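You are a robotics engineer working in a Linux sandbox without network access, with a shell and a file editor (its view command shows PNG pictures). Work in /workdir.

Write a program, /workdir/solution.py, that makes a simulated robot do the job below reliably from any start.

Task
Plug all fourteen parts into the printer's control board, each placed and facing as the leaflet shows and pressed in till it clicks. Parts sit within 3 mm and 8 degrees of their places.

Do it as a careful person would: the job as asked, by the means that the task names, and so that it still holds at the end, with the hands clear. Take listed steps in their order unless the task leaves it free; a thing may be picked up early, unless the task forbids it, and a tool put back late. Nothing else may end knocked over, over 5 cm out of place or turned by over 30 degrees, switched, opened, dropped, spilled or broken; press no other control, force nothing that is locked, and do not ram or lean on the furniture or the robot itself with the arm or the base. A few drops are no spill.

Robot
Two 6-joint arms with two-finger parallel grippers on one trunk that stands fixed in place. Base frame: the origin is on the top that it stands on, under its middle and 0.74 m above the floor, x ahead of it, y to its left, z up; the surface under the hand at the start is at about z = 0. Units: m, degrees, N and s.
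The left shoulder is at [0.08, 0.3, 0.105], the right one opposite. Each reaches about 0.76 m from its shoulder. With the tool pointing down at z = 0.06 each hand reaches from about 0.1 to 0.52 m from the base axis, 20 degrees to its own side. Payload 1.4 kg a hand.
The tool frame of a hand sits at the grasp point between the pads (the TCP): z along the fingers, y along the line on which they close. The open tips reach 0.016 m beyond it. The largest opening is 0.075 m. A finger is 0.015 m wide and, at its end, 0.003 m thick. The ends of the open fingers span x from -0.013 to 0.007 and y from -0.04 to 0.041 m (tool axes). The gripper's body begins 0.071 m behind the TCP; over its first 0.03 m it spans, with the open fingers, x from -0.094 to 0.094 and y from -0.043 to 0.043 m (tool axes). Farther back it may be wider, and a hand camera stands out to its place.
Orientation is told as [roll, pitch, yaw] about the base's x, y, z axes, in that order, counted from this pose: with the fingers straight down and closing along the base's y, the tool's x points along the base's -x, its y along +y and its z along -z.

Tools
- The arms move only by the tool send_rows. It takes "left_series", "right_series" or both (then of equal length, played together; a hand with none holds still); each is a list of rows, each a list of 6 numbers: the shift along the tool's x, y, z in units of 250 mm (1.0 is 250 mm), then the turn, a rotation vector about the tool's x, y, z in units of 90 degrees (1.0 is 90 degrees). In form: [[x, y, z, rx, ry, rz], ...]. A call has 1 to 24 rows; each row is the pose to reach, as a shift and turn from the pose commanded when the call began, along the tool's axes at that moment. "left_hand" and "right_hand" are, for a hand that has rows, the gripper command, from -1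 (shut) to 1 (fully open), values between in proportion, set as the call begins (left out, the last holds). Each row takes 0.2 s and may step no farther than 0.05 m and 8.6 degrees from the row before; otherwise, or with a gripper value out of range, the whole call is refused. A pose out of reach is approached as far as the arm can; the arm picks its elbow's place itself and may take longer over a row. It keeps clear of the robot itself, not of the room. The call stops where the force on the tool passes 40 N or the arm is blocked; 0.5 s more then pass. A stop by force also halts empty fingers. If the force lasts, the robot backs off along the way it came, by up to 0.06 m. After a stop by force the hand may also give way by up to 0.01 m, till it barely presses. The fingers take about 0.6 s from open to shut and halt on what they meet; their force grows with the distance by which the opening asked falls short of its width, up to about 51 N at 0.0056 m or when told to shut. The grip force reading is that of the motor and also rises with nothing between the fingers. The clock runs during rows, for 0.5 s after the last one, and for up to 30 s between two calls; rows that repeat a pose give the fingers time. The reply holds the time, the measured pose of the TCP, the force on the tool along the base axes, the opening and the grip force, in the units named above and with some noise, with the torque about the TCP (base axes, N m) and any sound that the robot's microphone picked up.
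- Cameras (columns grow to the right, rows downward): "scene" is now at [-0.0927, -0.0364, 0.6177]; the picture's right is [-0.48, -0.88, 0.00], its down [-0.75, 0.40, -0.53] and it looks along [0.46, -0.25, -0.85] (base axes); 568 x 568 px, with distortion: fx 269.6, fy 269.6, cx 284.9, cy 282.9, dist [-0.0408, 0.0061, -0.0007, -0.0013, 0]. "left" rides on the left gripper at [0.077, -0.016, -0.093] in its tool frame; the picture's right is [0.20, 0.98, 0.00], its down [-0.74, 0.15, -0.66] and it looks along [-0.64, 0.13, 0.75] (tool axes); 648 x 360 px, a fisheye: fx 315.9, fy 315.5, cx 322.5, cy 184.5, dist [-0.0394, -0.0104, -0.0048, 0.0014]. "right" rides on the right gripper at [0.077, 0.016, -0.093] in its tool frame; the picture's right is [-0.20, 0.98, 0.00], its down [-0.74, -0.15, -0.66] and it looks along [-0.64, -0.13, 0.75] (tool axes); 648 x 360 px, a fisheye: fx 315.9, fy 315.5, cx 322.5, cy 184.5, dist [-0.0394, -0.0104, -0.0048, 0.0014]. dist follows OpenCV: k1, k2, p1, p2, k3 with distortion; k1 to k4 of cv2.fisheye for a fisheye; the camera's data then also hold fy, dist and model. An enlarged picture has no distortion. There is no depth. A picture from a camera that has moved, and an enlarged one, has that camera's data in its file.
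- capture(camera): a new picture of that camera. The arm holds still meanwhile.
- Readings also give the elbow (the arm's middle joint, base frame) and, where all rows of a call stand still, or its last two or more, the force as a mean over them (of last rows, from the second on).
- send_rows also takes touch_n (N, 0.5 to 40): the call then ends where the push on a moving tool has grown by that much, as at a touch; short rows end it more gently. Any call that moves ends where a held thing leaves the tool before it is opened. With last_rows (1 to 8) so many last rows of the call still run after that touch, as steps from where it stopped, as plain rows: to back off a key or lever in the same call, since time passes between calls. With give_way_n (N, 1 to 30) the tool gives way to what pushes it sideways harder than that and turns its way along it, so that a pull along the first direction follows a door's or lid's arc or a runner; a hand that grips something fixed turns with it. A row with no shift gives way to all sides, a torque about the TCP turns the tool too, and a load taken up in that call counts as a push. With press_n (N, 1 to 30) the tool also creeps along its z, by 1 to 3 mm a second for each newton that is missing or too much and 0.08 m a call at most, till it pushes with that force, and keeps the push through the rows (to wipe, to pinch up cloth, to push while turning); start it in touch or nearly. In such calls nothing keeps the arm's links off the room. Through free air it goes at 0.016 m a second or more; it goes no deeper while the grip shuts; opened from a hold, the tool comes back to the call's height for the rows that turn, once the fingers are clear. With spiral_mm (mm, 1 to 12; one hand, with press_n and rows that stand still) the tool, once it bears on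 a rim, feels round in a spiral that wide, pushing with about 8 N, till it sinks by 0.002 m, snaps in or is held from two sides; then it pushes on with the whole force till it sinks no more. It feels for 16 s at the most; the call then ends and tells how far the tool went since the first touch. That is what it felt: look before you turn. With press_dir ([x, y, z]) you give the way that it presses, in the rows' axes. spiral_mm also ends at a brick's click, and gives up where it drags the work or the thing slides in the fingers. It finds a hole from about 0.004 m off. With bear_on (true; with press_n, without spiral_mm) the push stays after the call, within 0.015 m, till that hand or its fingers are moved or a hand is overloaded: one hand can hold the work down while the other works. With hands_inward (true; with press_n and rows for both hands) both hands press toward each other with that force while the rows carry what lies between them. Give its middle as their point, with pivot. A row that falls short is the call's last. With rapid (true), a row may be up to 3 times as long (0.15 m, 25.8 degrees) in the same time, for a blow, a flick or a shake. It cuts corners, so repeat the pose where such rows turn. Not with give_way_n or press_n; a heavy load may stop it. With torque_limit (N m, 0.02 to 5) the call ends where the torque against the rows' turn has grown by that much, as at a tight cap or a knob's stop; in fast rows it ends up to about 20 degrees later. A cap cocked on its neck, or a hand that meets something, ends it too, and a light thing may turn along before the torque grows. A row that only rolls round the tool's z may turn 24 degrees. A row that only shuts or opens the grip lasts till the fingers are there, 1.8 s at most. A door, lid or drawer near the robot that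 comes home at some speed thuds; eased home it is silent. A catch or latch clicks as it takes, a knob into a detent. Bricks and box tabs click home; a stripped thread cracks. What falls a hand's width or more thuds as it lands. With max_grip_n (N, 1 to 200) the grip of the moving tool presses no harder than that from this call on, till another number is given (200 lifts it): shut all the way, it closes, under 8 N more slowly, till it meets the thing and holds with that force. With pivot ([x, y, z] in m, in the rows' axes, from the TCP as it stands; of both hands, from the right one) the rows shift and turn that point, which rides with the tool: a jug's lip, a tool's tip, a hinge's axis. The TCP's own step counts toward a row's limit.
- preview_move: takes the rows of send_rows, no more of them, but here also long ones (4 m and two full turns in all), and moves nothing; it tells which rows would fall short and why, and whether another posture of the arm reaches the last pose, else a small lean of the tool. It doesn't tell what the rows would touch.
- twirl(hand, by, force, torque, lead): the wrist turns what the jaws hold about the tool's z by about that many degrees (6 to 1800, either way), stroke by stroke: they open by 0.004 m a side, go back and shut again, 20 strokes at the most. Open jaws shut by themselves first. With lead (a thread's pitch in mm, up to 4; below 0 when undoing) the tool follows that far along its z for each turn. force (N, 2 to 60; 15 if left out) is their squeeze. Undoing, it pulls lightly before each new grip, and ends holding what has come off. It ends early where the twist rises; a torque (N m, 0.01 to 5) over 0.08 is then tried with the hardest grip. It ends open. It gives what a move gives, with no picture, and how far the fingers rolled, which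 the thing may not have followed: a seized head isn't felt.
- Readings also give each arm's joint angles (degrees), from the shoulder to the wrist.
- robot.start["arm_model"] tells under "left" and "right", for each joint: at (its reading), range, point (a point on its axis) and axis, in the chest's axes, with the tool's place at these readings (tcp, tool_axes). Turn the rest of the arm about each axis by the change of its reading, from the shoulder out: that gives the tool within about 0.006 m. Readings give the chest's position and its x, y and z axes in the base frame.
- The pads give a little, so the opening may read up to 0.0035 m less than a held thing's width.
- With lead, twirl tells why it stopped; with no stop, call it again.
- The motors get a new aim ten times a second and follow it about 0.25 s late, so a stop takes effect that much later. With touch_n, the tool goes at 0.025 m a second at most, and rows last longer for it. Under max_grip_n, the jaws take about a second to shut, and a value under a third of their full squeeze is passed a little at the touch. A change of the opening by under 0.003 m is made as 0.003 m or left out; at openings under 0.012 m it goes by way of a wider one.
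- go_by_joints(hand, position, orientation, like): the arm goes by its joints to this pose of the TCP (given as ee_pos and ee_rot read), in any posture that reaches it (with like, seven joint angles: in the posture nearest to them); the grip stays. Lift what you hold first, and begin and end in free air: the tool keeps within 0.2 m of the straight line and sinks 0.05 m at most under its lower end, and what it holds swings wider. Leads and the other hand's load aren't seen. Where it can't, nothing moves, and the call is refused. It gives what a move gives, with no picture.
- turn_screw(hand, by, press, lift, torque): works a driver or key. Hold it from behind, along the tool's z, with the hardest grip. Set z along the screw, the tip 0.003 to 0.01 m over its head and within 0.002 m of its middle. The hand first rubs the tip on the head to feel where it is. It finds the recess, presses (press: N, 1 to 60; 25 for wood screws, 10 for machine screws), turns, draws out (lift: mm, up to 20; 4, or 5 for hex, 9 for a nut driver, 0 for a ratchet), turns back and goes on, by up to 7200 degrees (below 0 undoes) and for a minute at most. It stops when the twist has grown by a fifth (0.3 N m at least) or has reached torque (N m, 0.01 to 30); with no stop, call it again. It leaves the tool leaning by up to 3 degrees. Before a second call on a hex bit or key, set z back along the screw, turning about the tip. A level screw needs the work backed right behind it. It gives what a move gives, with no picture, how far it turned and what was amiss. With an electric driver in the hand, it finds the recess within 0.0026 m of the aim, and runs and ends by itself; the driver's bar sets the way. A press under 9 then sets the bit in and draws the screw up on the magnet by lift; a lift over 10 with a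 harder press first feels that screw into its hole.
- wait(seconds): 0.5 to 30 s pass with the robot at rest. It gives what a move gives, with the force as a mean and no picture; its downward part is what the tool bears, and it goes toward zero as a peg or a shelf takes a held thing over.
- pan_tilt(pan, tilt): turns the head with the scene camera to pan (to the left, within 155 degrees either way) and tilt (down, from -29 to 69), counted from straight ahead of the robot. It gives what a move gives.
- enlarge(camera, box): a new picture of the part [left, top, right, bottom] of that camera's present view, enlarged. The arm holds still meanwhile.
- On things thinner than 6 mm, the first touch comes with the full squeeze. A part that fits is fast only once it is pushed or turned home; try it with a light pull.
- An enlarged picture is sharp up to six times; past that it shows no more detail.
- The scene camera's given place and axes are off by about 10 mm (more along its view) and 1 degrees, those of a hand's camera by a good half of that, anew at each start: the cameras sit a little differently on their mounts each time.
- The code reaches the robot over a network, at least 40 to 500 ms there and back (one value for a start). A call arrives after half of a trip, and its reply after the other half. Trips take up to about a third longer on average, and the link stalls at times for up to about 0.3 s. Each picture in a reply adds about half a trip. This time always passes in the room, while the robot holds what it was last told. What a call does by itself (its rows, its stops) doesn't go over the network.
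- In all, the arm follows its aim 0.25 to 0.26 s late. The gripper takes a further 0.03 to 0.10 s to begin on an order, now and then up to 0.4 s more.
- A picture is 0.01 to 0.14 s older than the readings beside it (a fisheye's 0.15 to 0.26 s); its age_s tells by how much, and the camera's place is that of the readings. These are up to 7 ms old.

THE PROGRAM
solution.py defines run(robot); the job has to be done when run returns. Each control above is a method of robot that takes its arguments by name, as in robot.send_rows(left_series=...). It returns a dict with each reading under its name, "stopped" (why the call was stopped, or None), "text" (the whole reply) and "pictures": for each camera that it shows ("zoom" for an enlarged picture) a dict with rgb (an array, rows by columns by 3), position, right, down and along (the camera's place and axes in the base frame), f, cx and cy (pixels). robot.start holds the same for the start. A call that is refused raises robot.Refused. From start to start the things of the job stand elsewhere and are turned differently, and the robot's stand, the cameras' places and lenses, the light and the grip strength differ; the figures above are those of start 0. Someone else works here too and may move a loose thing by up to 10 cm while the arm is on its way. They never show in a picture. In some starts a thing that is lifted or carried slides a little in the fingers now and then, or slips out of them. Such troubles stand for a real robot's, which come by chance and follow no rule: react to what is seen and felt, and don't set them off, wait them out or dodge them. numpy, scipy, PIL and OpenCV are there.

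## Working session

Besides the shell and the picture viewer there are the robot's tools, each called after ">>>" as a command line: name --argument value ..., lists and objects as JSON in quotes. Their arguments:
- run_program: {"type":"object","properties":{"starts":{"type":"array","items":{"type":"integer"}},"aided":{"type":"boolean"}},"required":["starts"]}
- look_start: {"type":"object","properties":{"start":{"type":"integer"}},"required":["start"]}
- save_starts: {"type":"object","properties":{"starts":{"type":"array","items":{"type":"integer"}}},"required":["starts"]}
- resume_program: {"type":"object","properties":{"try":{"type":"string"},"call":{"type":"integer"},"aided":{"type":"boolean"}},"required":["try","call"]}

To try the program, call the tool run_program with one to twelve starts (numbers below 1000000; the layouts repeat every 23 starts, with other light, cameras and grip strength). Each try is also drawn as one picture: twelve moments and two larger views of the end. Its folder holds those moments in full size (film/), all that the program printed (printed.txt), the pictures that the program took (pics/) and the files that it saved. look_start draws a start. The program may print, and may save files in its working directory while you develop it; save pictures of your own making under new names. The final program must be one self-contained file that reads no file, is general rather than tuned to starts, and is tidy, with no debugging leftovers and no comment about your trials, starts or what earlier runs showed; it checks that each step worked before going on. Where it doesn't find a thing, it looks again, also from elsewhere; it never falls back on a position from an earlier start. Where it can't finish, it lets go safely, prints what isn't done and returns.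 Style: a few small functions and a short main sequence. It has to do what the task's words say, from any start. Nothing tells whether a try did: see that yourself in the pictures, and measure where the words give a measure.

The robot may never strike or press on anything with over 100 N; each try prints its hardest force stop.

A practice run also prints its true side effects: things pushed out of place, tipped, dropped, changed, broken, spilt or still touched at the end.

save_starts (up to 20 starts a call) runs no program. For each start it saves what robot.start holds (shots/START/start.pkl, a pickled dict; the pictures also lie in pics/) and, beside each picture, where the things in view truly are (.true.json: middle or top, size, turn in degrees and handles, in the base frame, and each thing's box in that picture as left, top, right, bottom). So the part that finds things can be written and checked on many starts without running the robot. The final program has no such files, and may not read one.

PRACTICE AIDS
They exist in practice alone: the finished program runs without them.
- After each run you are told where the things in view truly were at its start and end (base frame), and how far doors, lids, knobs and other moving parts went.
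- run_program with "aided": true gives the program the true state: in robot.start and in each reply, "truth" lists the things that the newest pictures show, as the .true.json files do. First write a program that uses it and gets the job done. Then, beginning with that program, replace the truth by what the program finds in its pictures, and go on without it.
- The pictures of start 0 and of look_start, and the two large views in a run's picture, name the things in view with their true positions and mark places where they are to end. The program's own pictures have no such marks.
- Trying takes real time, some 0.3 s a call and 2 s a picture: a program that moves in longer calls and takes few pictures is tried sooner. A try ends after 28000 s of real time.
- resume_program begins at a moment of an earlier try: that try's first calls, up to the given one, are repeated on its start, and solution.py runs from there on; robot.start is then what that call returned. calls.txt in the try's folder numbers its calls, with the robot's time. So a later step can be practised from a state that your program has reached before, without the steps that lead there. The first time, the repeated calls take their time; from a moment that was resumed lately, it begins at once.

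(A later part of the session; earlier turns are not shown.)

```bash
cd /workdir && cat src/c_room.py src/d_arm.py src/e_plan.py
```

```text
# ---------------------------------------------------------------- keeping clear

def finger_points():
    """Points on the fingers: x, y, z, and the side to which each goes as the fingers open."""
    points = []
    for level in (15.7, 13, 10, 7, 4, 0, -4, -8, -12, -16, -21, -26, -31, -36, -42, -48, -55):
        _, near, far, inner, outer = (np.interp(-level, -FINGER[:, 0], column) for column in FINGER.T)
        points += [(x, side * y, level, side) for x, y, side in grid((near, -2, far), (inner, outer), (-1, 1))]
        points += [(far, side * (inner + outer) / 2, level, side) for side in (-1, 1)]
    return np.array(points)


HAND = finger_points()
TIPS = np.array([(5.3, 0, 15.7, 1), (-5.6, 0, 15.7, 1)]).T
BODY = np.vstack([grid(np.linspace(-96, 76, 10), np.linspace(-45, 45, 5), (-69,)),
                  *[grid((x,), np.linspace(-45, 45, 5), (z,))
                    for x, z in ((-94, -54), (-105, -64), (93, -78), (110, -100), (118, -130))],
                  grid((-90, -44, 0), (-42, 0, 42), (-100, -135, -170, -205))])
PAD, TIP = np.array([0, 0, 11.0]), np.array([0, 0, 15.7])
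SPOT = np.array([500, 900])


class Room:
    """Height maps of the given things, the leaflets, the trays and the robot's stand."""

    def __init__(self, origin, things):
        stand = [disc("grey", 0, 0, 0, 20, 55), disc("grey", 0, 0, 0, 700, 30)]
        for y in (-300, 300):
            stand += [block("grey", 60, y, 0, 22, 76, 204), disc("grey", 65, y, 0, 150, 45)]
        trays = [block("grey", 200, y, 0, 62, 370, 250) for y in (-620, 620)]
        solids = [v - origin for _, v in stand] + [v for _, v in trays]
        solids += [place(T, v) for shape, T in things for v in shape.corners]
        self.height = np.zeros(2 * SPOT, np.float32)
        self.height[:] = np.maximum(np.arange(2 * SPOT[0]) - SPOT[0] - 212, 0)[:, None] * 1.4
        for v in sorted(solids, key=lambda v: v[:, 2].max()):
            hull = cv2.convexHull(np.rint(v[:, 1::-1] + SPOT[::-1]).astype(np.int32))
            cv2.fillConvexPoly(self.height, hull, float(v[:, 2].max()))
        self.maps = {}

    def under(self, points, margin):
        """The greatest height within a margin of each point; with a margin below 0, the least."""
        if margin not in self.maps:
            grow = cv2.dilate if margin > 0 else cv2.erode
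            self.maps[margin] = grow(self.height, np.ones((2 * abs(margin) + 1,) * 2, np.uint8))
        cell = np.clip(np.rint(points[..., :2]).astype(int) + SPOT, 0, 2 * SPOT - 1)
        return self.maps[margin][cell[..., 0], cell[..., 1]]

    def above(self, poses, points, margin):
        """How far these points stay above everything, at each of the poses."""
        world = points @ poses[..., :3, :3].swapaxes(-1, -2) + poses[..., None, :3, 3]
        return (world[..., 2] - self.under(world, margin)).min(-1)

    def clearance(self, tools, opening, margin):
        points = HAND[:, :3] + np.multiply.outer(np.multiply.outer(opening, HAND[:, 3]), (0, 0.5, 0))
        return np.minimum(self.above(tools, points, margin), self.above(tools, BODY, 15) - 3)

    def free_spots(self, foot):
        """Level places with room round them, and how unhandy each is for an arm that stands there."""
        spots = grid(range(-185, 170, 20), range(-320, 321, 20), [0])
        spots[:, 2] = self.under(spots, 28)
        spots = spots[spots[:, 2] - self.under(spots, -28) < 0.5]
        return spots, abs(norm(spots - foot[:3, 3], axis=1) - 270) / 8

    def hides(self, eyes, target):
        """Whether anything stands between each eye and the target."""
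        rays = target + (eyes - target)[:, None] * np.linspace(0.05, 1, 60)[:, None]
        return (rays[..., 2] < self.under(rays, 1)).any(1)


# ---------------------------------------------------------------- arms

# Each joint's place on the link before it, its axis, how far it is used, and its dead band.
JOINTS = [((0, 0, 0), 2), ((20, 0, 105), 1), ((0, 0, 264), 1), ((245, 0, 60), 1), ((74, 0, 0), 2), ((0, 0, 0), 0)]
LOW, HIGH = np.radians([(-140, -84, -84, -84.8, -84, -114), (140, 114, 80, 84.8, 84, 114)])
SPARE, INWARD = np.radians([3, 92])
FRICTION = np.radians([0.35, 1.0, -0.9, 0.6, 0.6, 0.55])
STIFFNESS = np.array([80, 80, 80, 10, 10, 10]) * 1000
# Dying shakes, which leave each joint in the middle of its dead band.
SHAKE, SHORT_SHAKE = (np.outer([*np.repeat(np.linspace(1.8, 0.6, n) * (-1) ** np.arange(n), 2), 0, 0], FRICTION)
                      for n in (11, 5))
FLANGE = pose(spin(1, 90), (166.3, 0, -44))
# How large the errors may be of the foot, the joints' zeros, their sag and the camera's mount.
DOUBTS = np.r_[[30, 30, 8], np.repeat([1.5, 2], [3, 6]) * DEGREE, np.array([0.01, 0.5, 0.5, 1, 1, 1]) * DEGREE,
               np.repeat([4, 0.6 * DEGREE], 3)]
LOOKS = np.array([pose(spin(2, yaw) @ spin(1, lean) @ spin(0, roll) @ DOWN)
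                  for yaw, lean, roll in grid(range(0, 360, 15), range(-40, 31, 10), range(-40, 41, 20))])


class Hitch(Exception):
    """A step didn't work, so look again."""


def links(q):
    T, frames = np.eye(4), []
    for (at, axis), a in zip(JOINTS, np.moveaxis(q, -1, 0)):
        M, i, j = np.zeros(np.shape(a) + (4, 4)) + shift(at), (axis + 1) % 3, (axis + 2) % 3
        M[..., i, i], M[..., j, j], M[..., j, i], M[..., i, j] = np.cos(a), np.cos(a), np.sin(a), -np.sin(a)
        T = T @ M
        frames.append(T)
    return frames


def forward(q):
    return links(q)[-1] @ FLANGE


@np.errstate(invalid="ignore")
def backward(T):
    """The joint angles for each pose of the tool, NaN where it is too far."""
    W = np.moveaxis(T @ inv(FLANGE), (-2, -1), (0, 1))
    q1 = np.arctan2(W[1, 3], W[0, 3])
    out, side = np.cos(q1) * W[0] + np.sin(q1) * W[1], np.cos(q1) * W[1] - np.sin(q1) * W[0]
    pitch = np.arctan2(-W[2, 0], out[0])
    x, z = out[3] - 20 - 74 * np.cos(pitch), W[2, 3] - 105 + 74 * np.sin(pitch)
    span, upper, fore = np.hypot(x, z), 264, np.hypot(245, 60)
    q2 = np.arctan2(x, z) - np.arccos((span ** 2 + upper ** 2 - fore ** 2) / (2 * span * upper))
    q3 = np.arccos((span ** 2 - upper ** 2 - fore ** 2) / (2 * upper * fore)) - np.arctan2(245, 60)
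    return np.stack([q1, q2, q3, pitch - q2 - q3, np.arcsin(side[0]), np.arctan2(-side[2], side[1])], -1)


def slack(q, errors):
    """How far each joint truly is from its reading: its zero, and its sag under the hand's weight."""
    frames = links(q)
    weight = (frames[-1] @ FLANGE @ [-40, 0, -100, 1])[..., :3]
    levers = [np.cross(T[..., :3, axis], weight - T[..., :3, 3])[..., 2] for T, (_, axis) in zip(frames, JOINTS)]
    return errors[6:12] - errors[12:18] * np.stack(levers, -1) / 100


def raised(q, degrees):
    """The posture with the forearm lifted, the hand's slope kept as far as the wrist allows."""
    lift = degrees * DEGREE
    elbow = np.clip(q[2] + 50 * DEGREE, 0, lift)
    return q + [0, (elbow - lift) / 2, -elbow, np.clip(HIGH[3] - q[3], 0, (lift + elbow) / 2), 0, 0]


def lifted(tools, height):
    """The poses moved up, along the pads."""
    moved, y = tools.copy(), tools[..., :3, 1]
    moved[..., :3, 3] += height * unit(UP - y * y[..., 2:])
    return moved


def steps(postures):
    """The postures of the rows that lead through the given ones."""
    if np.isnan(postures).any():
        raise Hitch("out of reach")
    rows = []
    for a, b in zip(postures, postures[1:]):
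        fine = np.linspace(a, b, 21)
        T = forward(fine)
        size = max(max(norm(A[:3, 3] - B[:3, 3]) / 40, angle(A, B) / 7.5) for A, B in zip(T, T[1:]))
        rows += list(np.linspace(a, b, int(size * 20) + 2)[1:])
    return np.array(rows)


def clicks_in(reply):
    """How many more latches were heard to take than to let go."""
    heard = "".join(line for line in reply["text"].splitlines() if line.startswith("heard"))
    return heard.count("snap") + heard.count("click") - heard.count("pop")


class Arm:
    """One arm, with a model of how its readings differ from where it truly is."""

    def __init__(self, robot, side, origin):
        self.robot, self.side = robot, side
        self.base = shift((60, 300 if side == "left" else -300, 0))
        self.foot, self.errors = shift(-origin) @ self.base, np.zeros(len(DOUBTS))
        self.sightings, self.touches = [], []
        self.note(robot.start)
        self.aim, self.load, self.clicks = self.q, np.zeros((1, 3)), 0
        self.gains = white_balance(robot.start["pictures"][side]["rgb"])
        self.wide = Picture(robot.start["pictures"][side], 1)
        self.mount = inv(self.base @ forward(self.q)) @ self.wide.told

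    def note(self, reply):
        roll, pitch, yaw = reply[self.side + "_ee_rot"]
        T = pose(spin(2, yaw) @ spin(1, pitch) @ spin(0, roll) @ DOWN, np.array(reply[self.side + "_ee_pos"]) * 1000)
        self.q, self.opening = backward(inv(self.base) @ T), reply[self.side + "_opening"] * 1000
        return reply

    def tool(self, q=None, errors=None):
        """Where the tool truly is at these readings."""
        q, errors = self.q if q is None else q, self.errors if errors is None else errors
        return self.foot @ nudge(errors[:6]) @ forward(q + slack(q, errors))

    def lens(self, errors=None):
        """The camera's pose on the tool."""
        return nudge((self.errors if errors is None else errors)[18:]) @ self.mount

    def solve(self, T, spare=SPARE):
        """The readings that put the tool at each pose, NaN where there are none."""
        q = backward(inv(self.foot @ nudge(self.errors[:6])) @ T)
        q = q - slack(q - slack(q, self.errors), self.errors)
        ok = ((q > LOW - spare) & (q < HIGH + spare)).all(-1) & (q[..., 0] * -np.sign(self.base[1, 3]) < INWARD + spare)
        return np.where(ok[..., None], q, np.nan)

    def leaning(self, T, point, forces):
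        """How far beyond its place each joint has to aim for a point on the tool at T to push with each force."""
        q = self.solve(T)
        frames = [self.foot @ nudge(self.errors[:6]) @ link for link in links(q + slack(q, self.errors))]
        levers = [np.cross(F[:3, axis], place(T, point) - F[:3, 3]) for F, (_, axis) in zip(frames, JOINTS)]
        return forces @ np.transpose(levers) / STIFFNESS

    def picture(self, things, *ball):
        """A picture of the hand's camera, enlarged to a ball if its centre and radius are given."""
        if not ball:
            data = self.robot.capture(camera=self.side)["pictures"][self.side]
        else:
            self.wide.camera = self.tool() @ self.lens()
            data = self.robot.enlarge(camera=self.side, box=self.wide.box(*ball))["pictures"]["zoom"]
        picture = Picture(data, self.gains)
        self.q = backward(inv(self.base) @ picture.told @ inv(self.mount))
        picture.camera = self.tool() @ self.lens()
        picture.things = [(fingers(round(self.opening)), self.tool()), *things]
        return picture

    def sight(self, camera, information):
        """Learn from a picture in which the bench showed where the camera was."""
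        spread = np.linalg.inv(information / 10 + np.eye(6) / 1e4) + np.diag(np.repeat([0.3, 0.1 * DEGREE], 3) ** 2)
        self.sightings.append((self.q, inv(camera), np.linalg.inv(np.linalg.cholesky(spread))))
        self.refit()

    def refit(self):
        """Fit the model to where the camera was seen to be, and to the heights at which the fingertips touched."""
        postures, seen, weights = map(np.array, zip(*self.sightings))

        def misfit(x):
            errors = x * DOUBTS
            misses = [offset(T, BENCH.centre) for T in self.tool(postures, errors) @ self.lens(errors) @ seen]
            gaps = [(place(self.tool(q, errors), TIP)[2] - height) / 0.3 for q, height in self.touches]
            return np.r_[np.einsum("ijk,ik->ij", weights, misses).ravel(), gaps, x]

        self.errors = least_squares(misfit, self.errors / DOUBTS, loss="soft_l1", f_scale=2, max_nfev=20).x * DOUBTS

    def send(self, postures, opening=None):
        """Lead the arm through the postures."""
        rows, options = steps([self.aim, *np.clip(postures, LOW - SPARE, HIGH + SPARE)]), {}
        if opening is not None:
            options[self.side + "_hand"] = float(np.clip(opening / 37.5 - 1, -1, 1))
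        for k in range(0, len(rows), 24):
            moves = inv(forward(self.aim)) @ forward(rows[k:k + 24])
            options[self.side + "_series"] = [(offset(T) / np.repeat([250, np.pi / 2], 3)).tolist() for T in moves]
            try:
                reply = self.note(self.robot.send_rows(**options))
            except self.robot.Refused as refusal:
                raise Hitch(refusal) from refusal
            self.aim, self.clicks = rows[k:k + 24][-1], self.clicks + clicks_in(reply)
            if reply["stopped"]:
                self.aim = self.q
                raise Hitch(reply["stopped"])

    def fingers_to(self, opening):
        self.send([self.aim], opening)

    def miss(self, T):
        return place(self.tool(), PAD) - place(T, PAD)

    def glide(self, T, pace=5):
        """Go straight to a pose, each joint aiming ahead by its dead band."""
        start = self.tool(self.aim)
        move = offset(inv(start) @ T)
        shares = np.linspace(0, 1, int(max(norm(move[:3]) / pace, norm(move[3:]) / DEGREE / 3)) + 2)[1:]
        path = self.solve(np.array([start @ nudge(move * share) for share in [*shares, 1, 1, 1]]))
        self.send([*path + np.clip(6 * (path[-1] - self.aim), -abs(FRICTION), abs(FRICTION)), path[-1]])

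    def reach(self, T):
        """Go down to a pose in two stages; the second makes up for what friction left missing in the first."""
        self.glide(lifted(T, 12))
        self.aim = self.q
        self.glide(T)

    def settle(self, T, within):
        """Come to rest at a nearby pose in free air."""
        for trust in (1, 0.6, 0.5, 0.5):
            self.send(self.solve(T) + SHAKE)
            self.aim = self.aim + trust * (self.q - self.aim)
            if norm(self.miss(T) * [1, 1, 0.4]) < within:
                break

    def dip(self, T):
        """Settle over a pose and sink through it by the shoulder alone, so that friction can't lead the hand aside."""
        q, shoulder = self.solve(T), np.eye(6)[1]
        per_mm = shoulder / (norm(place(forward(q), PAD)[:2]) - JOINTS[1][0][0])
        self.glide(self.tool(q - 5.5 * per_mm))
        self.settle(self.tool(q - 5.5 * per_mm), 0.6)
        self.send(self.aim + shoulder * FRICTION + np.outer((0, 2, 4, 6, 8, 8), per_mm))

    def travel(self, room, goal, opening=None, shake=SHORT_SHAKE):
        """Go to a posture, lifted on the way as far as is needed to keep the hand and its load clear."""
        def cost(way):
            tools = self.tool(way)
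            clear = np.minimum(room.clearance(tools, 75, 15), room.above(tools, self.load, 15))
            return len(way) + np.clip(20 - clear, 0, 50).sum()

        ways = [steps([self.aim, *[raised(self.aim, lift)] * 2, *[raised(goal, lift)] * 2, goal])
                for lift in (3, 6, 10, 15, 22, 30)]
        self.send([*min([steps([self.aim, goal]), *ways], key=cost), goal, *goal + shake], opening)
        self.aim = self.q
        if abs(self.q - goal).max() > 6 * DEGREE:
            raise Hitch("the arm fell short")

    def views(self, room, target, away):
        """The postures from which the camera sees a point that far beyond the hand, and the ways to the camera."""
        tools = shift(target) @ LOOKS @ shift((0, 0, -away))
        q, eyes = self.solve(tools, 0), (tools @ self.lens())[:, :3, 3]
        ok = np.nonzero(np.isfinite(q[:, 0]))[0]
        ok = ok[(room.clearance(tools[ok], 75, 8) > 10) & ~room.hides(eyes[ok], target)]
        return q[ok], unit(eyes[ok] - target)


# ---------------------------------------------------------------- planning

HOVER = 35
# The orientations in which a part can rest, with their costs: in a holder, upright, lying, on its head.
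FACES = [*[(0, np.eye(3))] * 2, *[(200, spin(axis, a)) for axis in (0, 1) for a in (-90, 90)], (1000, spin(0, 180))]
HOLDER, UPRIGHT = 0, 1
Move = namedtuple("Move", "tool hold width opening goal goes_in plugs")


@cache
def grasps(kind):
    """All ways to hold a part: the tool's pose in the part's frame, the width, a cost and the number of its slope."""
    found, offsets = [], grid(range(-9, 4, 3), np.arange(5, 16 + kind.radius))
    for axis, y in enumerate(np.eye(3)):
        ticks = [np.arange(-size / 2 + 0.4, size / 2, 1.2) for size in kind.size]
        cells = grid(*ticks[:axis], [0], *ticks[axis + 1:])
        at = (cells + kind.centre)[:, None]
        within = ((at >= kind.body[:, 0]) & (at <= kind.body[:, 1]) | (y > 0)).all(2)
        ends = [np.where(within, s * kind.body[:, k, axis], -99).max(1) for k, s in enumerate((-1, 1))]
        for side, slope in product((0, 1), range(0, 360, 5)):
            z, closing = spin(axis, slope) @ ([1, 0, 0] if axis == 2 else -UP), y * (-1) ** side
            R = np.stack([np.cross(closing, z), closing, z], 1)
            x, deep = np.moveaxis(cells @ R[:, ::2] + offsets[:, None], -1, 0)
            inset = np.minimum(np.minimum(15.7 - deep, 5.3 - x), 0.75 * (x + 5.6) + 0.66 * (15.7 - deep))
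            outer = [np.where(inset > -1.8, end, -99).max(1) for end in ends]
            pads = [(inset > 0) & (deep > 0) & (end > most[:, None] - 0.8) for end, most in zip(ends, outer)]
            area = 1.44 * np.minimum(pads[0].sum(1), pads[1].sum(1))
            for k in np.nonzero((area > 17) & (np.where(pads[0], inset, 0).max(1) > 1.8) & (outer[0] > -99))[0]:
                at = kind.centre * (1 - y) + y * (outer[1][k] - outer[0][k]) / 2 - R[:, ::2] @ offsets[k]
                middles = [cells[pad[k]].mean(0) for pad in pads]
                cost = 600 / min(area[k], 90) + norm(sum(middles) * [2, 2, 0.5]) / 2 + 2 * norm(middles[0] - middles[1])
                found.append((pose(R, at), outer[0][k] + outer[1][k], cost, (2 * axis + side) * 72 + slope // 5))
    return [np.array(column) for column in zip(*found)]


def cheapest(costs, groups, count):
    """The numbers of the cheapest few of each group, the cheapest first."""
    order = np.argsort(costs)
    return order[np.tril(groups[order] == groups[order, None]).sum(1) <= count]


def reaches(arm, tools):
    return np.isfinite(arm.solve(tools, 0) + arm.solve(lifted(tools, HOVER), 0))[..., 0]


def strain(arm, tools):
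    """A cost for a bent wrist, infinite out of reach."""
    return np.where(reaches(arm, tools), abs(arm.solve(tools)) @ [0, 0, 0, 3, 3, 3], np.inf)


def resting(kind, face):
    """The part's pose as it rests on a face, with its middle over the origin."""
    T = pose(FACES[face][1]) @ shift(-kind.centre)
    return shift(-UP * place(T, kind.points)[:, 2].min()) @ T


class Planner:
    """Finds moves for a part at the pose T, among the things in the room. It shuns the grasps already tried."""

    def __init__(self, arm, room, kind, T, seat, tried):
        self.arm, self.room, self.kind, self.T, self.seat, self.tried = arm, room, kind, T, seat, tried
        self.holds, self.widths, costs, self.slopes = grasps(kind)
        edgewise = (kind is CARD) & (self.widths > 10)
        self.costs, self.places = costs + 1000 * edgewise, {}

    def picks(self, tools):
        """Which of the grasps can be made with the tool at these poses: numbers, costs, tools and openings."""
        skew = np.arccos(np.clip(((self.T @ self.holds) * tools)[:, :3, 1].sum(1), -1, 1)) / DEGREE
        k = np.nonzero(tools[:, 2, 2] < -0.7)[0]
        k = k[reaches(self.arm, tools[k])]
        shut = self.room.clearance(tools[k], self.widths[k], 1)
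        k, shut = k[shut > 0.3], shut[shut > 0.3]
        extra, openings = np.full(len(k), np.inf), np.zeros(len(k))
        for gap, margin, cost in ((7, 5, 0), (4.5, 2, 8), (2.5, 1, 20)):
            opening = np.maximum(self.widths[k] + 2 * gap + skew[k] * self.kind.radius / 50, 13)
            j = np.nonzero(np.isinf(extra))[0]
            j = j[self.room.clearance(tools[k[j]], opening[j], margin) > 0.3]
            extra[j], openings[j] = cost + skew[k[j]] / 2, opening[j]
        over_rim = self.room.clearance(tools[k], openings, 1) > shut + 1.5
        extra += 15 * over_rim * np.maximum(4 - shut, 0) + 60 * (1 + tools[k, 2, 2])
        for T in self.tried:
            extra += 110 * (angle(tools[k], T) < 25) * (norm(tools[k, :3, 3] - T[:3, 3], axis=1) < 25)
        ok = np.isfinite(extra)
        return k[ok], (self.costs[k] + extra)[ok], tools[k[ok]], openings[ok]

    def best_goal(self, k, goals, costs, margin, play=0):
        """The cheapest of the goals to which grasp k can take the part, but for some play in height; or None."""
        tools = shift(play * UP) @ goals @ self.holds[k]
        costs = costs + strain(self.arm, tools)
        j = np.argsort(costs)[:min(np.isfinite(costs).sum(), 200)]
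        for opening in (self.widths[k] + 2 * margin + 5, self.widths[k]):
            j = j[self.room.clearance(tools[j], opening, margin) > 0.5]
        return goals[j[0]] if len(j) else None

    def plug_in(self, k, costs):
        """The cheapest way to plug the part in with one of the grasps k: cost, which, goal, whether it goes in."""
        j = np.nonzero(self.holds[k, 2, 2] < -0.98)[0]
        holds, widths, ways = self.holds[k[j]], self.widths[k[j]], [(np.inf, None, None, False)]
        for seat in self.seat @ self.kind.turns if len(j) else ():
            tools = seat @ holds
            clear = np.minimum(*[self.room.clearance(tools, widths + gaps, 1) for gaps in (0, 7)])
            total = (costs[j] + 3000 * (1 + holds[:, 2, 2]) + strain(self.arm, tools) + angle(seat, self.T) / 30
                     + np.where(clear < 0, np.inf, 15 * np.maximum(4.5 - clear, 0)))
            ways.append((total.min(), j[total.argmin()], seat, True))
        return min(ways, key=lambda way: way[0])

    def tilts(self, k, costs, face):
        """The ways to set the part on a face, as (cost, which grasp, face, tilt); a little tilt rights itself."""
        (price, R), kind, holds = FACES[face], self.kind, self.holds[k]
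        held, sizes = face == HOLDER, abs(R) @ kind.size
        topples = 90 if held else np.degrees(np.arctan2(sizes[:2].min(), sizes[2]))
        price, most = price + 25 * max(22 - topples, 0), min(5 * int(topples / 9), 45 if face > UPRIGHT else 10)
        for axis, tilt in product(R[:2], range(-most, most + 1, 5)):
            lean = nudge(np.r_[0, 0, 0, axis * tilt * DEGREE], UP * kind.depth / 2)
            lean = shift(R[2] * ((kind.points @ R[2]).min() - (place(lean, kind.points) @ R[2]).min())) @ lean
            rows = (resting(kind, face) @ lean @ holds)[:, 2]
            ok = (abs(holds[:, :3, 1] @ axis) > 0.9) & (rows[:, 2] < -0.7) & (rows @ TIPS > 5 * held).all(1)
            for j in np.nonzero(ok)[0][cheapest(costs[ok], self.slopes[k[ok]], 3)]:
                yield costs[j] + price + tilt ** 2 / 8 + 60 * (1 + rows[j, 2]), j, face, lean

    def set_down(self, k, costs, faces):
        """Likewise, the cheapest way to set the part on one of the faces."""
        faces = [face for face in faces if face != HOLDER or self.kind in HOLDERS]
        options = [option for face in faces for option in self.tilts(k, costs, face)]
        for cost, j, face, lean in sorted(options, key=lambda option: option[0]):
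            held = face == HOLDER
            if face not in self.places:
                self.places[face] = self.holders() if held else self.free_places(face)
            poses, prices = self.places[face]
            goal = self.best_goal(k[j], poses @ lean, prices, *((1, 2.5) if held else (5, 0)))
            if goal is not None:
                return cost, j, goal, held
        return np.inf, None, None, False

    def onward(self, face):
        """The best grasps of the part as it rests on a face, with the cost of what they lead to."""
        rows = (resting(self.kind, face) @ self.holds)[:, 2]
        k = np.nonzero((abs(rows[:, 1]) < 0.05) & (rows[:, 2] < -0.76) & (rows @ TIPS > 0.5).all(1))[0]
        costs = self.costs + 300 * (1 + self.holds[:, 2, 2])
        for best in k[cheapest(costs[k], self.slopes[k], 1)[:4]]:
            alike = k[self.slopes[k] == self.slopes[best]]
            cost, j, goal, _ = (self.plug_in(alike, costs[alike]) if face == UPRIGHT else
                                self.set_down(alike, costs[alike], (HOLDER, UPRIGHT)))
            yield (best, costs[best] + 300) if goal is None else (alike[j], cost)

    def holders(self):
        """The part's poses in the empty holders, with costs."""
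        poses = np.array([pose(spin(2, yaw), slot) for slot in HOLDERS[self.kind] for yaw in (-90, 90)])
        poses = poses[self.room.under(poses[:, :3, 3], 14) < 20]
        return poses, norm(poses[:, :3, 3] - self.arm.foot[:3, 3], axis=1) / 20

    def free_places(self, face):
        """The part's poses on a face in free, level places from which it can be taken on, with costs."""
        room = self.room
        spots, costs = room.free_spots(self.arm.foot)
        costs += norm(spots - self.T[:3, 3], axis=1) / 40
        costs += 15 * sum(norm(spots - T[:3, 3], axis=1) < 50 for T in self.tried)
        best, T = np.argsort(costs)[:50], resting(self.kind, face)
        poses = np.array([pose(spin(2, yaw), spot) @ T for spot in spots[best] for yaw in range(0, 360, 15)])
        onward = [np.where(room.clearance(poses @ self.holds[k], self.widths[k] + 14, 6) > 0, cost, np.inf)
                  + strain(self.arm, poses @ self.holds[k]) for k, cost in self.onward(face)]
        costs = np.repeat(costs[best], 24) + np.min(onward, 0)
        return poses[np.isfinite(costs)], costs[np.isfinite(costs)]

    def attempts(self):
        """The tool's poses for all grasps: square to the part, then ever more askew, so that the fingers turn it."""
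        tools, pivot = self.T @ self.holds, place(self.T, UP * self.kind.depth / 2)
        righted = nudge(np.r_[0, 0, 0, np.cross(self.T[:3, 2], UP)], pivot) @ tools
        yield [righted] * int(self.T[2, 2] > 0.96) or [tools]
        for rolls, yaws in (((-10, 0, 10), (-20, 0, 20)), ((-22, 22), (-35, -15, 0, 15, 35))):
            yield [tools @ nudge(np.radians([0, 0, 0, roll, 0, yaw]), PAD) for roll, yaw in product(rolls, yaws)]

    def next_move(self):
        """Into the socket, else upright, else to a handier place."""
        for attempt in self.attempts():
            k, costs, tools, openings = map(np.concatenate, zip(*map(self.picks, attempt)))
            best = plug = self.plug_in(k, costs)
            if plug[0] > 300:
                best = min(plug, self.set_down(k, costs + 150, range(len(FACES))), key=lambda way: way[0])
            _, j, goal, goes_in = best
            if goal is not None:
                return Move(tools[j], self.holds[k[j]], self.widths[k[j]], openings[j], goal, goes_in, best is plug)
        raise Hitch("the fingers can't get at the part")
```

```bash
cd /workdir && cat src/f_look.py src/g_job.py src/h_main.py
```

```text
# ---------------------------------------------------------------- looking

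# How far the case may be from where it is thought to be: it can slide and turn, but stays on the mat.
SLIDING = (4, 4, 1, 0.3, 0.3, 2)


class Job:
    """The working arm and the idle one, and what is known of the case and the parts."""

    def __init__(self, robot):
        self.robot, self.loose, self.seated = robot, list(STOCK), []
        self.gains = white_balance(robot.start["pictures"]["scene"]["rgb"])
        self.case, self.world = np.eye(4), shift((-300, 0, 0))
        self.world = inv(slide(self.head_picture(), BENCH, np.eye(4), (100, 45, 15, 5))) @ self.world
        self.origin = inv(self.world)[:3, 3] * (1 - UP)
        self.arm, self.idle = sorted((Arm(robot, side, self.origin) for side in ("left", "right")),
                                     key=lambda arm: norm(arm.foot[:3, 3]))
        self.random = np.random.default_rng(0)

    def fixed(self):
        """The mat, the case and the parts that are plugged in."""
        return [(GROUND, np.eye(4)), (CASE, self.case), *[(kind, self.case @ seat) for kind, seat in self.seated]]

    def room(self, *more):
        return Room(self.origin, [*self.fixed(), *self.loose, *more])

    def unknown_room(self):
        """A room in which parts may lie anywhere."""
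        return self.room((Shape([block("grey", 10, 0, 0, 55, 400, 800)]), np.eye(4)))

    def head_picture(self, box=None):
        reply = self.robot.enlarge(camera="scene", box=box) if box else self.robot.capture(camera="scene")
        picture = Picture(reply["pictures"]["zoom" if box else "scene"], self.gains)
        picture.camera, picture.things = self.world @ picture.told, self.fixed()
        return picture


def calibrate(job):
    """Look at the bench from very different postures to learn the arm's errors."""
    arm, room = job.arm, job.unknown_room()
    options = np.vstack([arm.views(room, target, 65)[0] for target in grid((-20, 40), (-60, 0, 60), [56])])
    options = options[((arm.tool(options) @ arm.lens())[:, 2, 2] < -0.7) & (options[:, 1] > -45 * DEGREE)]
    chosen = [options[norm(options - [options[:, 0].mean(), 0, 0, 1.4, 0, 0], axis=1).argmin()]]
    while len(chosen) < 11:
        chosen.append(options[norm((options[:, None] - chosen) * [1, 1, 1, 1, 2, 0.6], axis=2).min(1).argmax()])
    while chosen:
        nearest = abs(np.array(chosen) - arm.q).max(1).argmin() if arm.sightings else 0
        with suppress(Hitch):
            arm.travel(room, chosen.pop(nearest), 75)
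            picture = arm.picture([])
            T = slide(picture, BENCH, np.eye(4), (12, 4) if len(arm.sightings) < 4 else ())
            T, information, match = fit([picture], BENCH, T, (12, 8, 5, 3, 2, 1, 1), (15, 4))
            if match > 0.3:
                arm.sight(inv(T) @ picture.camera, information)
    if len(arm.sightings) < 4:
        raise Hitch("the hand's camera doesn't find the board")
    job.origin = (arm.base[:3, 3] - arm.foot[:3, 3] - arm.errors[:3]) * (1 - UP)


def touch_down(job):
    """Touch a free spot, to learn how far the fingertips are from the camera."""
    arm, room = job.arm, job.room()
    spots, costs = room.free_spots(arm.foot)
    for spot in spots[np.argsort(costs + norm(spots, axis=1) / 40)[:30:10]]:
        tools = np.array([pose(spin(2, yaw) @ DOWN, spot + TIP) for yaw in range(0, 360, 30)])
        tool = tools[np.argmin(strain(arm, tools) - 10 * room.clearance(tools, 20, 8))]
        with suppress(Hitch):
            arm.travel(room, arm.solve(lifted(tool, HOVER)), 20, SHAKE)
            arm.reach(lifted(tool, -6))
            touch, miss = (arm.q, spot[2] - 0.2), arm.miss(tool)[2]
            arm.glide(lifted(tool, HOVER), 8)
            if abs(miss) < 4.5:
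                arm.touches.append(touch)
                return arm.refit()


def park(job):
    """Take the arms out of the head's view and each other's way."""
    for arm, swing in ((job.idle, 20), (job.arm, 115)):
        goal = np.radians([np.sign(arm.base[1, 3]) * swing, 0, 8, 80, 0, 0])
        if abs(arm.q - goal).max() > 5 * DEGREE:
            arm.travel(job.room() if arm.touches else job.unknown_room(), goal, 75, SHAKE[-2:])


def gather(job, pictures, regions, kinds):
    """The parts that the pictures show, each let down along its line of sight till it rests on something."""
    wanted = Counter(kind for kind, _ in STEPS if kind in kinds) - Counter(kind for kind, _ in job.seated)
    seen = [(*result, kind, picture) for picture, points in zip(pictures, regions)
            for kind in wanted for result in spot(picture, kind, points)]
    bare, parts = Room(job.origin, job.fixed()), []
    for odds, area, T, kind, picture in sorted(seen, key=lambda result: -result[0]):
        poses = np.array([shift(unit(T[:3, 3] - picture.camera[:3, 3]) * far) @ T for far in range(-40, 30)])
        T = poses[np.argmax([*(bare.above(poses, kind.points, -1)[:-1] < 0), True])]
        if wanted[kind] and odds > max(80, area / 2) and all(apart((kind, T), part) > 13 for part in parts):
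            wanted[kind] -= 1
            parts.append((kind, T))
    return parts


def apart(*parts):
    return norm(np.subtract(*[place(T, kind.centre) for kind, T in parts]))


def region(centre, half):
    xs, ys = (np.arange(c - h, c + h, 2) for c, h in zip(centre, half))
    return grid(xs[xs < 214], ys, [15]).reshape(-1, len(ys), 3)


def find_case(job, wide, tiles):
    """Correct the head's pictures by the mat, then find the case in them."""
    T = slide(wide, GROUND, np.eye(4), (5,))
    job.world = inv(fit(tiles, GROUND, T, (14, 9, 6, 4, 2.5, 1.5), (15, 1.5))[0]) @ job.world
    for picture in (wide, *tiles):
        picture.camera = job.world @ picture.told
    fits = [fit(tiles, CASE, T, (6, 4, 2.5, 1.5), SLIDING)
            for T in (job.case, slide(wide, CASE, job.case, (35, 15, 10, 10, 4)))]
    job.case = level(max(fits, key=lambda result: result[2])[0])
    for picture in tiles:
        picture.things = job.fixed()


def survey(job):
    """Find the case and the loose parts from the head. A known part stays where it agrees, or may be hidden."""
    park(job)
    wide, centres = job.head_picture(), grid([0], (-270, 0, 270), [0])
    tiles = [job.head_picture(wide.box(centre, 270)) for centre in centres]
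    find_case(job, wide, tiles)
    seen = gather(job, tiles, [region(centre, (230, 155)) for centre in centres], KINDS - {FAN})
    new = [part for part in seen if all(old[0] is not part[0] or apart(old, part) > 20 for old in job.loose)]
    job.loose.sort(key=lambda old: min([apart(old, part) for part in seen if part[0] is old[0]], default=0))
    known, job.loose = new + job.loose, []
    for part in known:
        if sum(kind is part[0] for kind, _ in job.loose + job.seated) < sum(kind is part[0] for kind, _ in STEPS):
            job.loose.append(part)


def sweep(job, kind, near):
    """Search with the hand's camera, which also sees behind things, and yield the poses of what it finds."""
    arm, room = job.arm, job.unknown_room()
    for target in sorted(grid((-130, 0, 130), range(-350, 351, 140), [56]), key=lambda target: norm(target - near)):
        q, ways = arm.views(room, target, 65)
        with suppress(Hitch):
            if len(q):
                arm.travel(room, q[np.argmin(abs(q - arm.q).max(1) - 4 * ways[:, 2])], 75)
                yield from (T for _, T in gather(job, [arm.picture(job.fixed())], [region(target, (130, 130))], {kind}))


def close_picture(job, kind, T, earlier):
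    """A close picture of the part, from a side from which the earlier ones don't show it."""
    arm, centre = job.arm, place(T, kind.centre)
    q, ways = arm.views(job.room(), centre, 60)
    if not len(q):
        raise Hitch("no view of the part")
    had = np.reshape([unit(picture.camera[:3, 3] - centre) for picture in earlier], (-1, 3))
    shown = np.maximum(abs(ways @ T[:3, 1:3]), abs(had @ T[:3, 1:3]).max(0, initial=0))
    costs = (5 * abs(ways[:, 2] - 0.8) + 15 * np.maximum(ways @ had.T - 0.75, 0).sum(1)
             + 5 * np.maximum(0.55 - shown, 0).sum(1) * (len(kind.turns) == 1) * len(had)
             + 2 * np.maximum(-0.6 - q[:, 1], 0) + abs(q - arm.q) @ [1, 1, 1, 0.7, 0.7, 0.5])
    arm.travel(job.room((kind, T)), q[np.argmin(costs + job.random.uniform(0, 0.4, len(q)))], 75)
    return arm.picture(job.fixed(), centre, kind.radius + 16)


def locate(pictures, kind, guess):
    """The part's pose in two close pictures."""
    first, second = (guesses(picture, kind, place(guess, kind.centre), 12, 4) for picture in pictures)
    centre = crossing(pictures, [place(poses[0], kind.centre) for poses in (first, second)])
    poses = [shift(centre - place(T, kind.centre)) @ T for T in (guess, *first, *second)]
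    odds, area, T = best_poses(pictures, kind, poses)[0]
    if odds < max(60, area / 4):
        raise Hitch("the part isn't there")
    return min(T @ kind.turns, key=lambda T: angle(T, guess))


def rested(room, kind, T, eye):
    """The pose squared up on what the part rests on, if it lies flat; it is moved along the line of sight."""
    centre = place(T, kind.centre)
    flat = nudge(np.r_[0, 0, 0, np.cross(T[:3, :3] @ np.rint(T[2, :3]), UP)], centre) @ T
    gap, ray = room.above(flat, kind.points, -1), centre - eye
    return shift(-gap * ray / ray[2]) @ flat if abs(T[2, :3]).max() > 0.993 and abs(gap) < 3 else T


def look(job, kind, guess):
    """The part's pose, from close by. More pictures are taken while it is in doubt which way round it is."""
    pictures = [close_picture(job, kind, guess, [])]
    pictures.append(close_picture(job, kind, guess, pictures))
    T, eye = locate(pictures, kind, guess), np.mean([picture.camera[:3, 3] for picture in pictures], 0)
    odds = sum(rate_flips(picture, kind, T) for picture in pictures)
    while np.diff(np.sort(odds))[-1] < 30 and len(pictures) < 4:
        pictures.append(close_picture(job, kind, T, pictures))
        odds += rate_flips(pictures[-1], kind, T)
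    return rested(Room(job.origin, job.fixed()), kind, T @ kind.flips[odds.argmax()], eye)


def candidates(job, kind, last):
    """Yield where a part of this kind may be: where one is known, where the head sees one, where the hand does."""
    def known():
        job.loose.sort(key=lambda part: (part[0] is not kind, apart(part, (kind, last))))
        while job.loose and job.loose[0][0] is kind:
            yield job.loose.pop(0)[1]

    for T in known():
        yield (last := T)
        job.loose.append((kind, T))
        break
    survey(job)
    yield from known()
    yield from sweep(job, kind, last[:3, 3])


def find(job, kind, last):
    """The pose of the loose part of this kind nearest to the last one, taken off the list; None if there is none."""
    for guess in candidates(job, kind, last):
        with suppress(Hitch):
            return look(job, kind, guess)
    return None


# ---------------------------------------------------------------- handling

# The sideways forces with which a part feels for its socket, and the downward ones that press it home, in N.
SWAYS, PRESSES = (2.5, 3.5, 4.5), (8, 13, 18, 23, 28, 32)


def let_go(job, width):
    """Open as wide as there is room for, and draw the hand up."""
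    arm, room = job.arm, job.room()
    arm.load = np.zeros((1, 3))
    wide = room.clearance(arm.tool(), width + 14, 2) > min(room.clearance(arm.tool(), width + 6, 2), 1) - 0.5
    arm.fingers_to(max(width + (14 if wide else 6), 13))
    arm.glide(lifted(arm.tool(), HOVER), 8)


def take(job, kind, move):
    """Grip the part, lift it and return the hold as it came out. For a low grip the tips go down till they touch."""
    arm, room = job.arm, job.room()
    low = room.clearance(move.tool, move.opening, 0) < 2
    arm.travel(job.room((kind, move.tool @ inv(move.hold))), arm.solve(lifted(move.tool, HOVER)), move.opening, SHAKE)
    arm.reach(lifted(move.tool, -1.5 * low))
    if norm(arm.miss(move.tool)) < 6:
        arm.fingers_to(0)
    if not -4 < arm.opening - move.width < 2.5:
        let_go(job, move.opening - 6)
        raise Hitch("the fingers didn't get the part")
    hold = move.hold @ nudge(offset(inv(move.tool) @ arm.tool(), PAD) * [1, 0, 1, 0, 1, 0], PAD)
    arm.load = place(inv(hold), kind.points[::8])
    arm.glide(lifted(move.tool, HOVER), 8)
    return hold


def put(job, tool, width):
    """Set the held part down."""
    job.arm.travel(job.room(), job.arm.solve(lifted(tool, HOVER)), None, SHAKE)
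    job.arm.reach(lifted(tool, -2))
    let_go(job, width)


def in_hand(picture, tool, kind, hold):
    """The pose of the held part. One that has slid or turned far between the pads has to be gripped anew."""
    closing = abs(hold[:3, 1])
    slides = [tool @ nudge(np.array([4 * k, 0, 3 * k, 0, tilt * DEGREE, 0]), PAD) @ inv(hold)
              for k, tilt in product((0, -1, 1, -2, 2), (0, -12, 12))]
    fits = [fit([picture], kind, T, (3, 2, 1, 0.6, 0.4), np.r_[1.5 - 0.7 * closing, 2 + 2 * closing]) for T in slides]
    odds, areas = np.transpose([rate([picture], kind, T) for T, _, _ in fits])
    scores = odds / (areas[0] + 1) + [2 * match for _, _, match in fits]
    if scores.max() > scores[0] + 1:
        raise Hitch("the part has slid in the fingers")
    T = fits[scores.argmax() * (scores.max() > scores[0] + 0.5)][0]
    flips = rate_flips(picture, kind, T)
    if flips.max() > flips[0] + 100:
        raise Hitch("the part is held the wrong way round")
    return T


def aim(job, kind, move, seat):
    """From one picture of the held part over its seat on the case or the mat, the pose of the tool that seats it."""
    arm = job.arm
    shape, was, doubt = (CASE, job.case, SLIDING) if move.plugs else (GROUND, np.eye(4), (1, 0.3))
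    picture = arm.picture(job.fixed() + job.loose, place(was @ seat, UP * 25), 55)
    T = in_hand(picture, arm.tool(), kind, move.hold)
    picture.things.append((kind, T))
    fits = [fit([picture], shape, was, (*wide, 3, 2, 1, 0.6), doubt) for wide in ((), (7, 5))]
    seen, _, match = max(fits, key=lambda result: result[2])
    if move.plugs:
        if match < 0.25:
            raise Hitch("the board isn't where it was")
        job.case = level(seen)
    return seen @ seat @ inv(T) @ arm.tool()


def wiggle(arm, tool, point, sway):
    """Push a point on the tool down lightly, twisting to and fro about it while a sideways push circles round."""
    turns = np.radians(np.arange(45, 721, 45))
    size = sway * np.minimum(np.minimum(turns, turns[-1] - turns) / 2, 1)
    twists = [nudge(np.r_[np.zeros(5), a], place(tool, point)) @ tool for a in size * np.sin(1.5 * turns) / 100]
    forces = np.stack([size * np.cos(turns), size * np.sin(turns), np.full(len(turns), -4.5)], 1)
    arm.send(arm.solve(np.array(twists)) + arm.leaning(tool, point, forces))


def press(arm, tool, point):
    """Push straight down, ever more firmly, till a latch clicks or the tool slips off."""
    clicks, q = arm.clicks, arm.solve(tool)
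    with suppress(Hitch):
        for force in PRESSES:
            *aside, height = arm.miss(tool)
            if arm.clicks > clicks or norm(aside) > 6 or height < -7:
                break
            arm.send(q + arm.leaning(tool, point, np.outer(np.subtract(force, (3, 1, 0, 0)), -UP)))
    arm.send(np.linspace(arm.aim, q, 4)[[1, 2, 3, 3]])


def work_in(arm, kind, move, tool):
    """Work the part into its holder, or into its socket and press it home. Says whether it is in."""
    clicks, point = arm.clicks, inv(move.hold)[:3, 3]
    arm.dip(shift((kind.depth - 1) * UP) @ tool)
    with suppress(Hitch):
        arm.glide(tool, 3)
        for sway in SWAYS:
            if arm.miss(tool)[2] > kind.depth - 3.5:
                wiggle(arm, tool, point, sway)
    if move.plugs and norm(arm.miss(tool)[:2]) < 3 and arm.clicks <= clicks:
        press(arm, tool, point)
    else:
        arm.send([arm.solve(tool)] * 2)
    *aside, height = arm.miss(tool)
    return arm.clicks > clicks or norm(aside) < 3 and height < (1.5 if move.plugs else kind.depth - 3)


def insert(job, kind, move):
    """Put the held part into its socket or holder and let go. The retries go by the line of sight, the least sure."""
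    arm, seat = job.arm, inv(job.case) @ move.goal if move.plugs else move.goal
    arm.travel(job.room(), arm.solve(lifted(move.goal @ move.hold, HOVER)))
    sight = unit(((arm.tool() @ arm.lens())[:3, 3] - move.goal[:3, 3]) * (1 - UP))
    for aside in (0, 1.3, -1.3):
        tool = shift(aside * sight) @ aim(job, kind, move, seat)
        if work_in(arm, kind, move, tool):
            return let_go(job, move.width)
        arm.glide(lifted(tool, HOVER))
        arm.send(arm.aim + SHORT_SHAKE)
        arm.aim = arm.q
    raise Hitch("the part doesn't go in")


def push_home(job, kind, seat):
    """Press a part that stands in its socket home with the shut fingertips."""
    arm, T = job.arm, job.case @ seat
    tools = np.array([T @ pose(spin(2, yaw) @ DOWN, UP * kind.size[2] + TIP) for yaw in range(0, 360, 90)])
    tool = tools[strain(arm, tools).argmin()]
    arm.travel(job.room((kind, T)), arm.solve(lifted(tool, HOVER)), 0, SHAKE)
    arm.reach(tool)
    press(arm, tool, TIP)
    arm.glide(lifted(tool, HOVER), 8)


def carry_out(job, kind, move):
    """Make a move. After a hitch, a part that is still held goes back to where it came from."""
    arm = job.arm
    try:
        move = move._replace(hold=take(job, kind, move))
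        if move.goes_in:
            insert(job, kind, move)
        else:
            put(job, move.goal @ move.hold, move.width)
    except Hitch:
        with suppress(Hitch):
            if arm.load.any() and arm.opening > 1.5:
                put(job, move.tool, move.width)
        if arm.load.any() or arm.opening < 10:
            let_go(job, move.width)
        raise


# ---------------------------------------------------------------- the job

def in_socket(kind, T, seat, mm=4, degrees=15):
    """Whether the part stands in this seat's socket, facing the right way."""
    *aside, height = place(T, kind.centre) - place(seat, kind.centre)
    return norm(aside) < mm and height < 1.5 * mm and angle(T @ kind.turns, seat).min() < degrees


def work_on(job, kind, seat):
    """Move a part of this kind till it clicks in, or sits true in its socket and won't. Says whether it is in."""
    clicks, last, tried, pushed, shaken = job.arm.clicks, job.case @ seat, [], False, False
    for _ in range(16):
        try:
            if shaken:
                survey(job)
            last, shaken = find(job, kind, last), False
            if last is None:
                return False
            if pushed and in_socket(kind, last, job.case @ seat, 1.8, 4):
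                return True
            pushed = not pushed and in_socket(kind, last, job.case @ seat)
            if pushed:
                push_home(job, kind, seat)
            else:
                move = Planner(job.arm, job.room(), kind, last, job.case @ seat, tried).next_move()
                tried.append(move.tool)
                carry_out(job, kind, move)
                last = move.goal
        except Hitch:
            shaken = True
        if job.arm.clicks > clicks:
            return True
        job.loose.append((kind, last))
    return False


def install(job, kind, seat):
    """Plug in a part and look at it. Says whether its socket is filled."""
    if not work_on(job, kind, seat):
        return False
    with suppress(Hitch):
        if not in_socket(kind, look(job, kind, job.case @ seat), job.case @ seat):
            print(f"A {kind.name} doesn't seem to sit as the leaflet shows.")
    job.seated.append((kind, seat))
    return True


def run(robot):
    job, left = Job(robot), STEPS
    try:
        calibrate(job)
        survey(job)
        touch_down(job)
        for _ in range(2):
            left = [(kind, seat) for kind, seat in left if not install(job, kind, seat)]
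        for kind, seat in job.seated:
            if job.arm.clicks < len(job.seated):
                with suppress(Hitch):
                    push_home(job, kind, seat)
        park(job)
    except Hitch as hitch:
        print("Stopped:", hitch)
    print(f"{job.arm.clicks} of {len(STEPS)} parts clicked home.")
    if left:
        print("Not plugged in:", ", ".join(kind.name for kind, _ in left))
```

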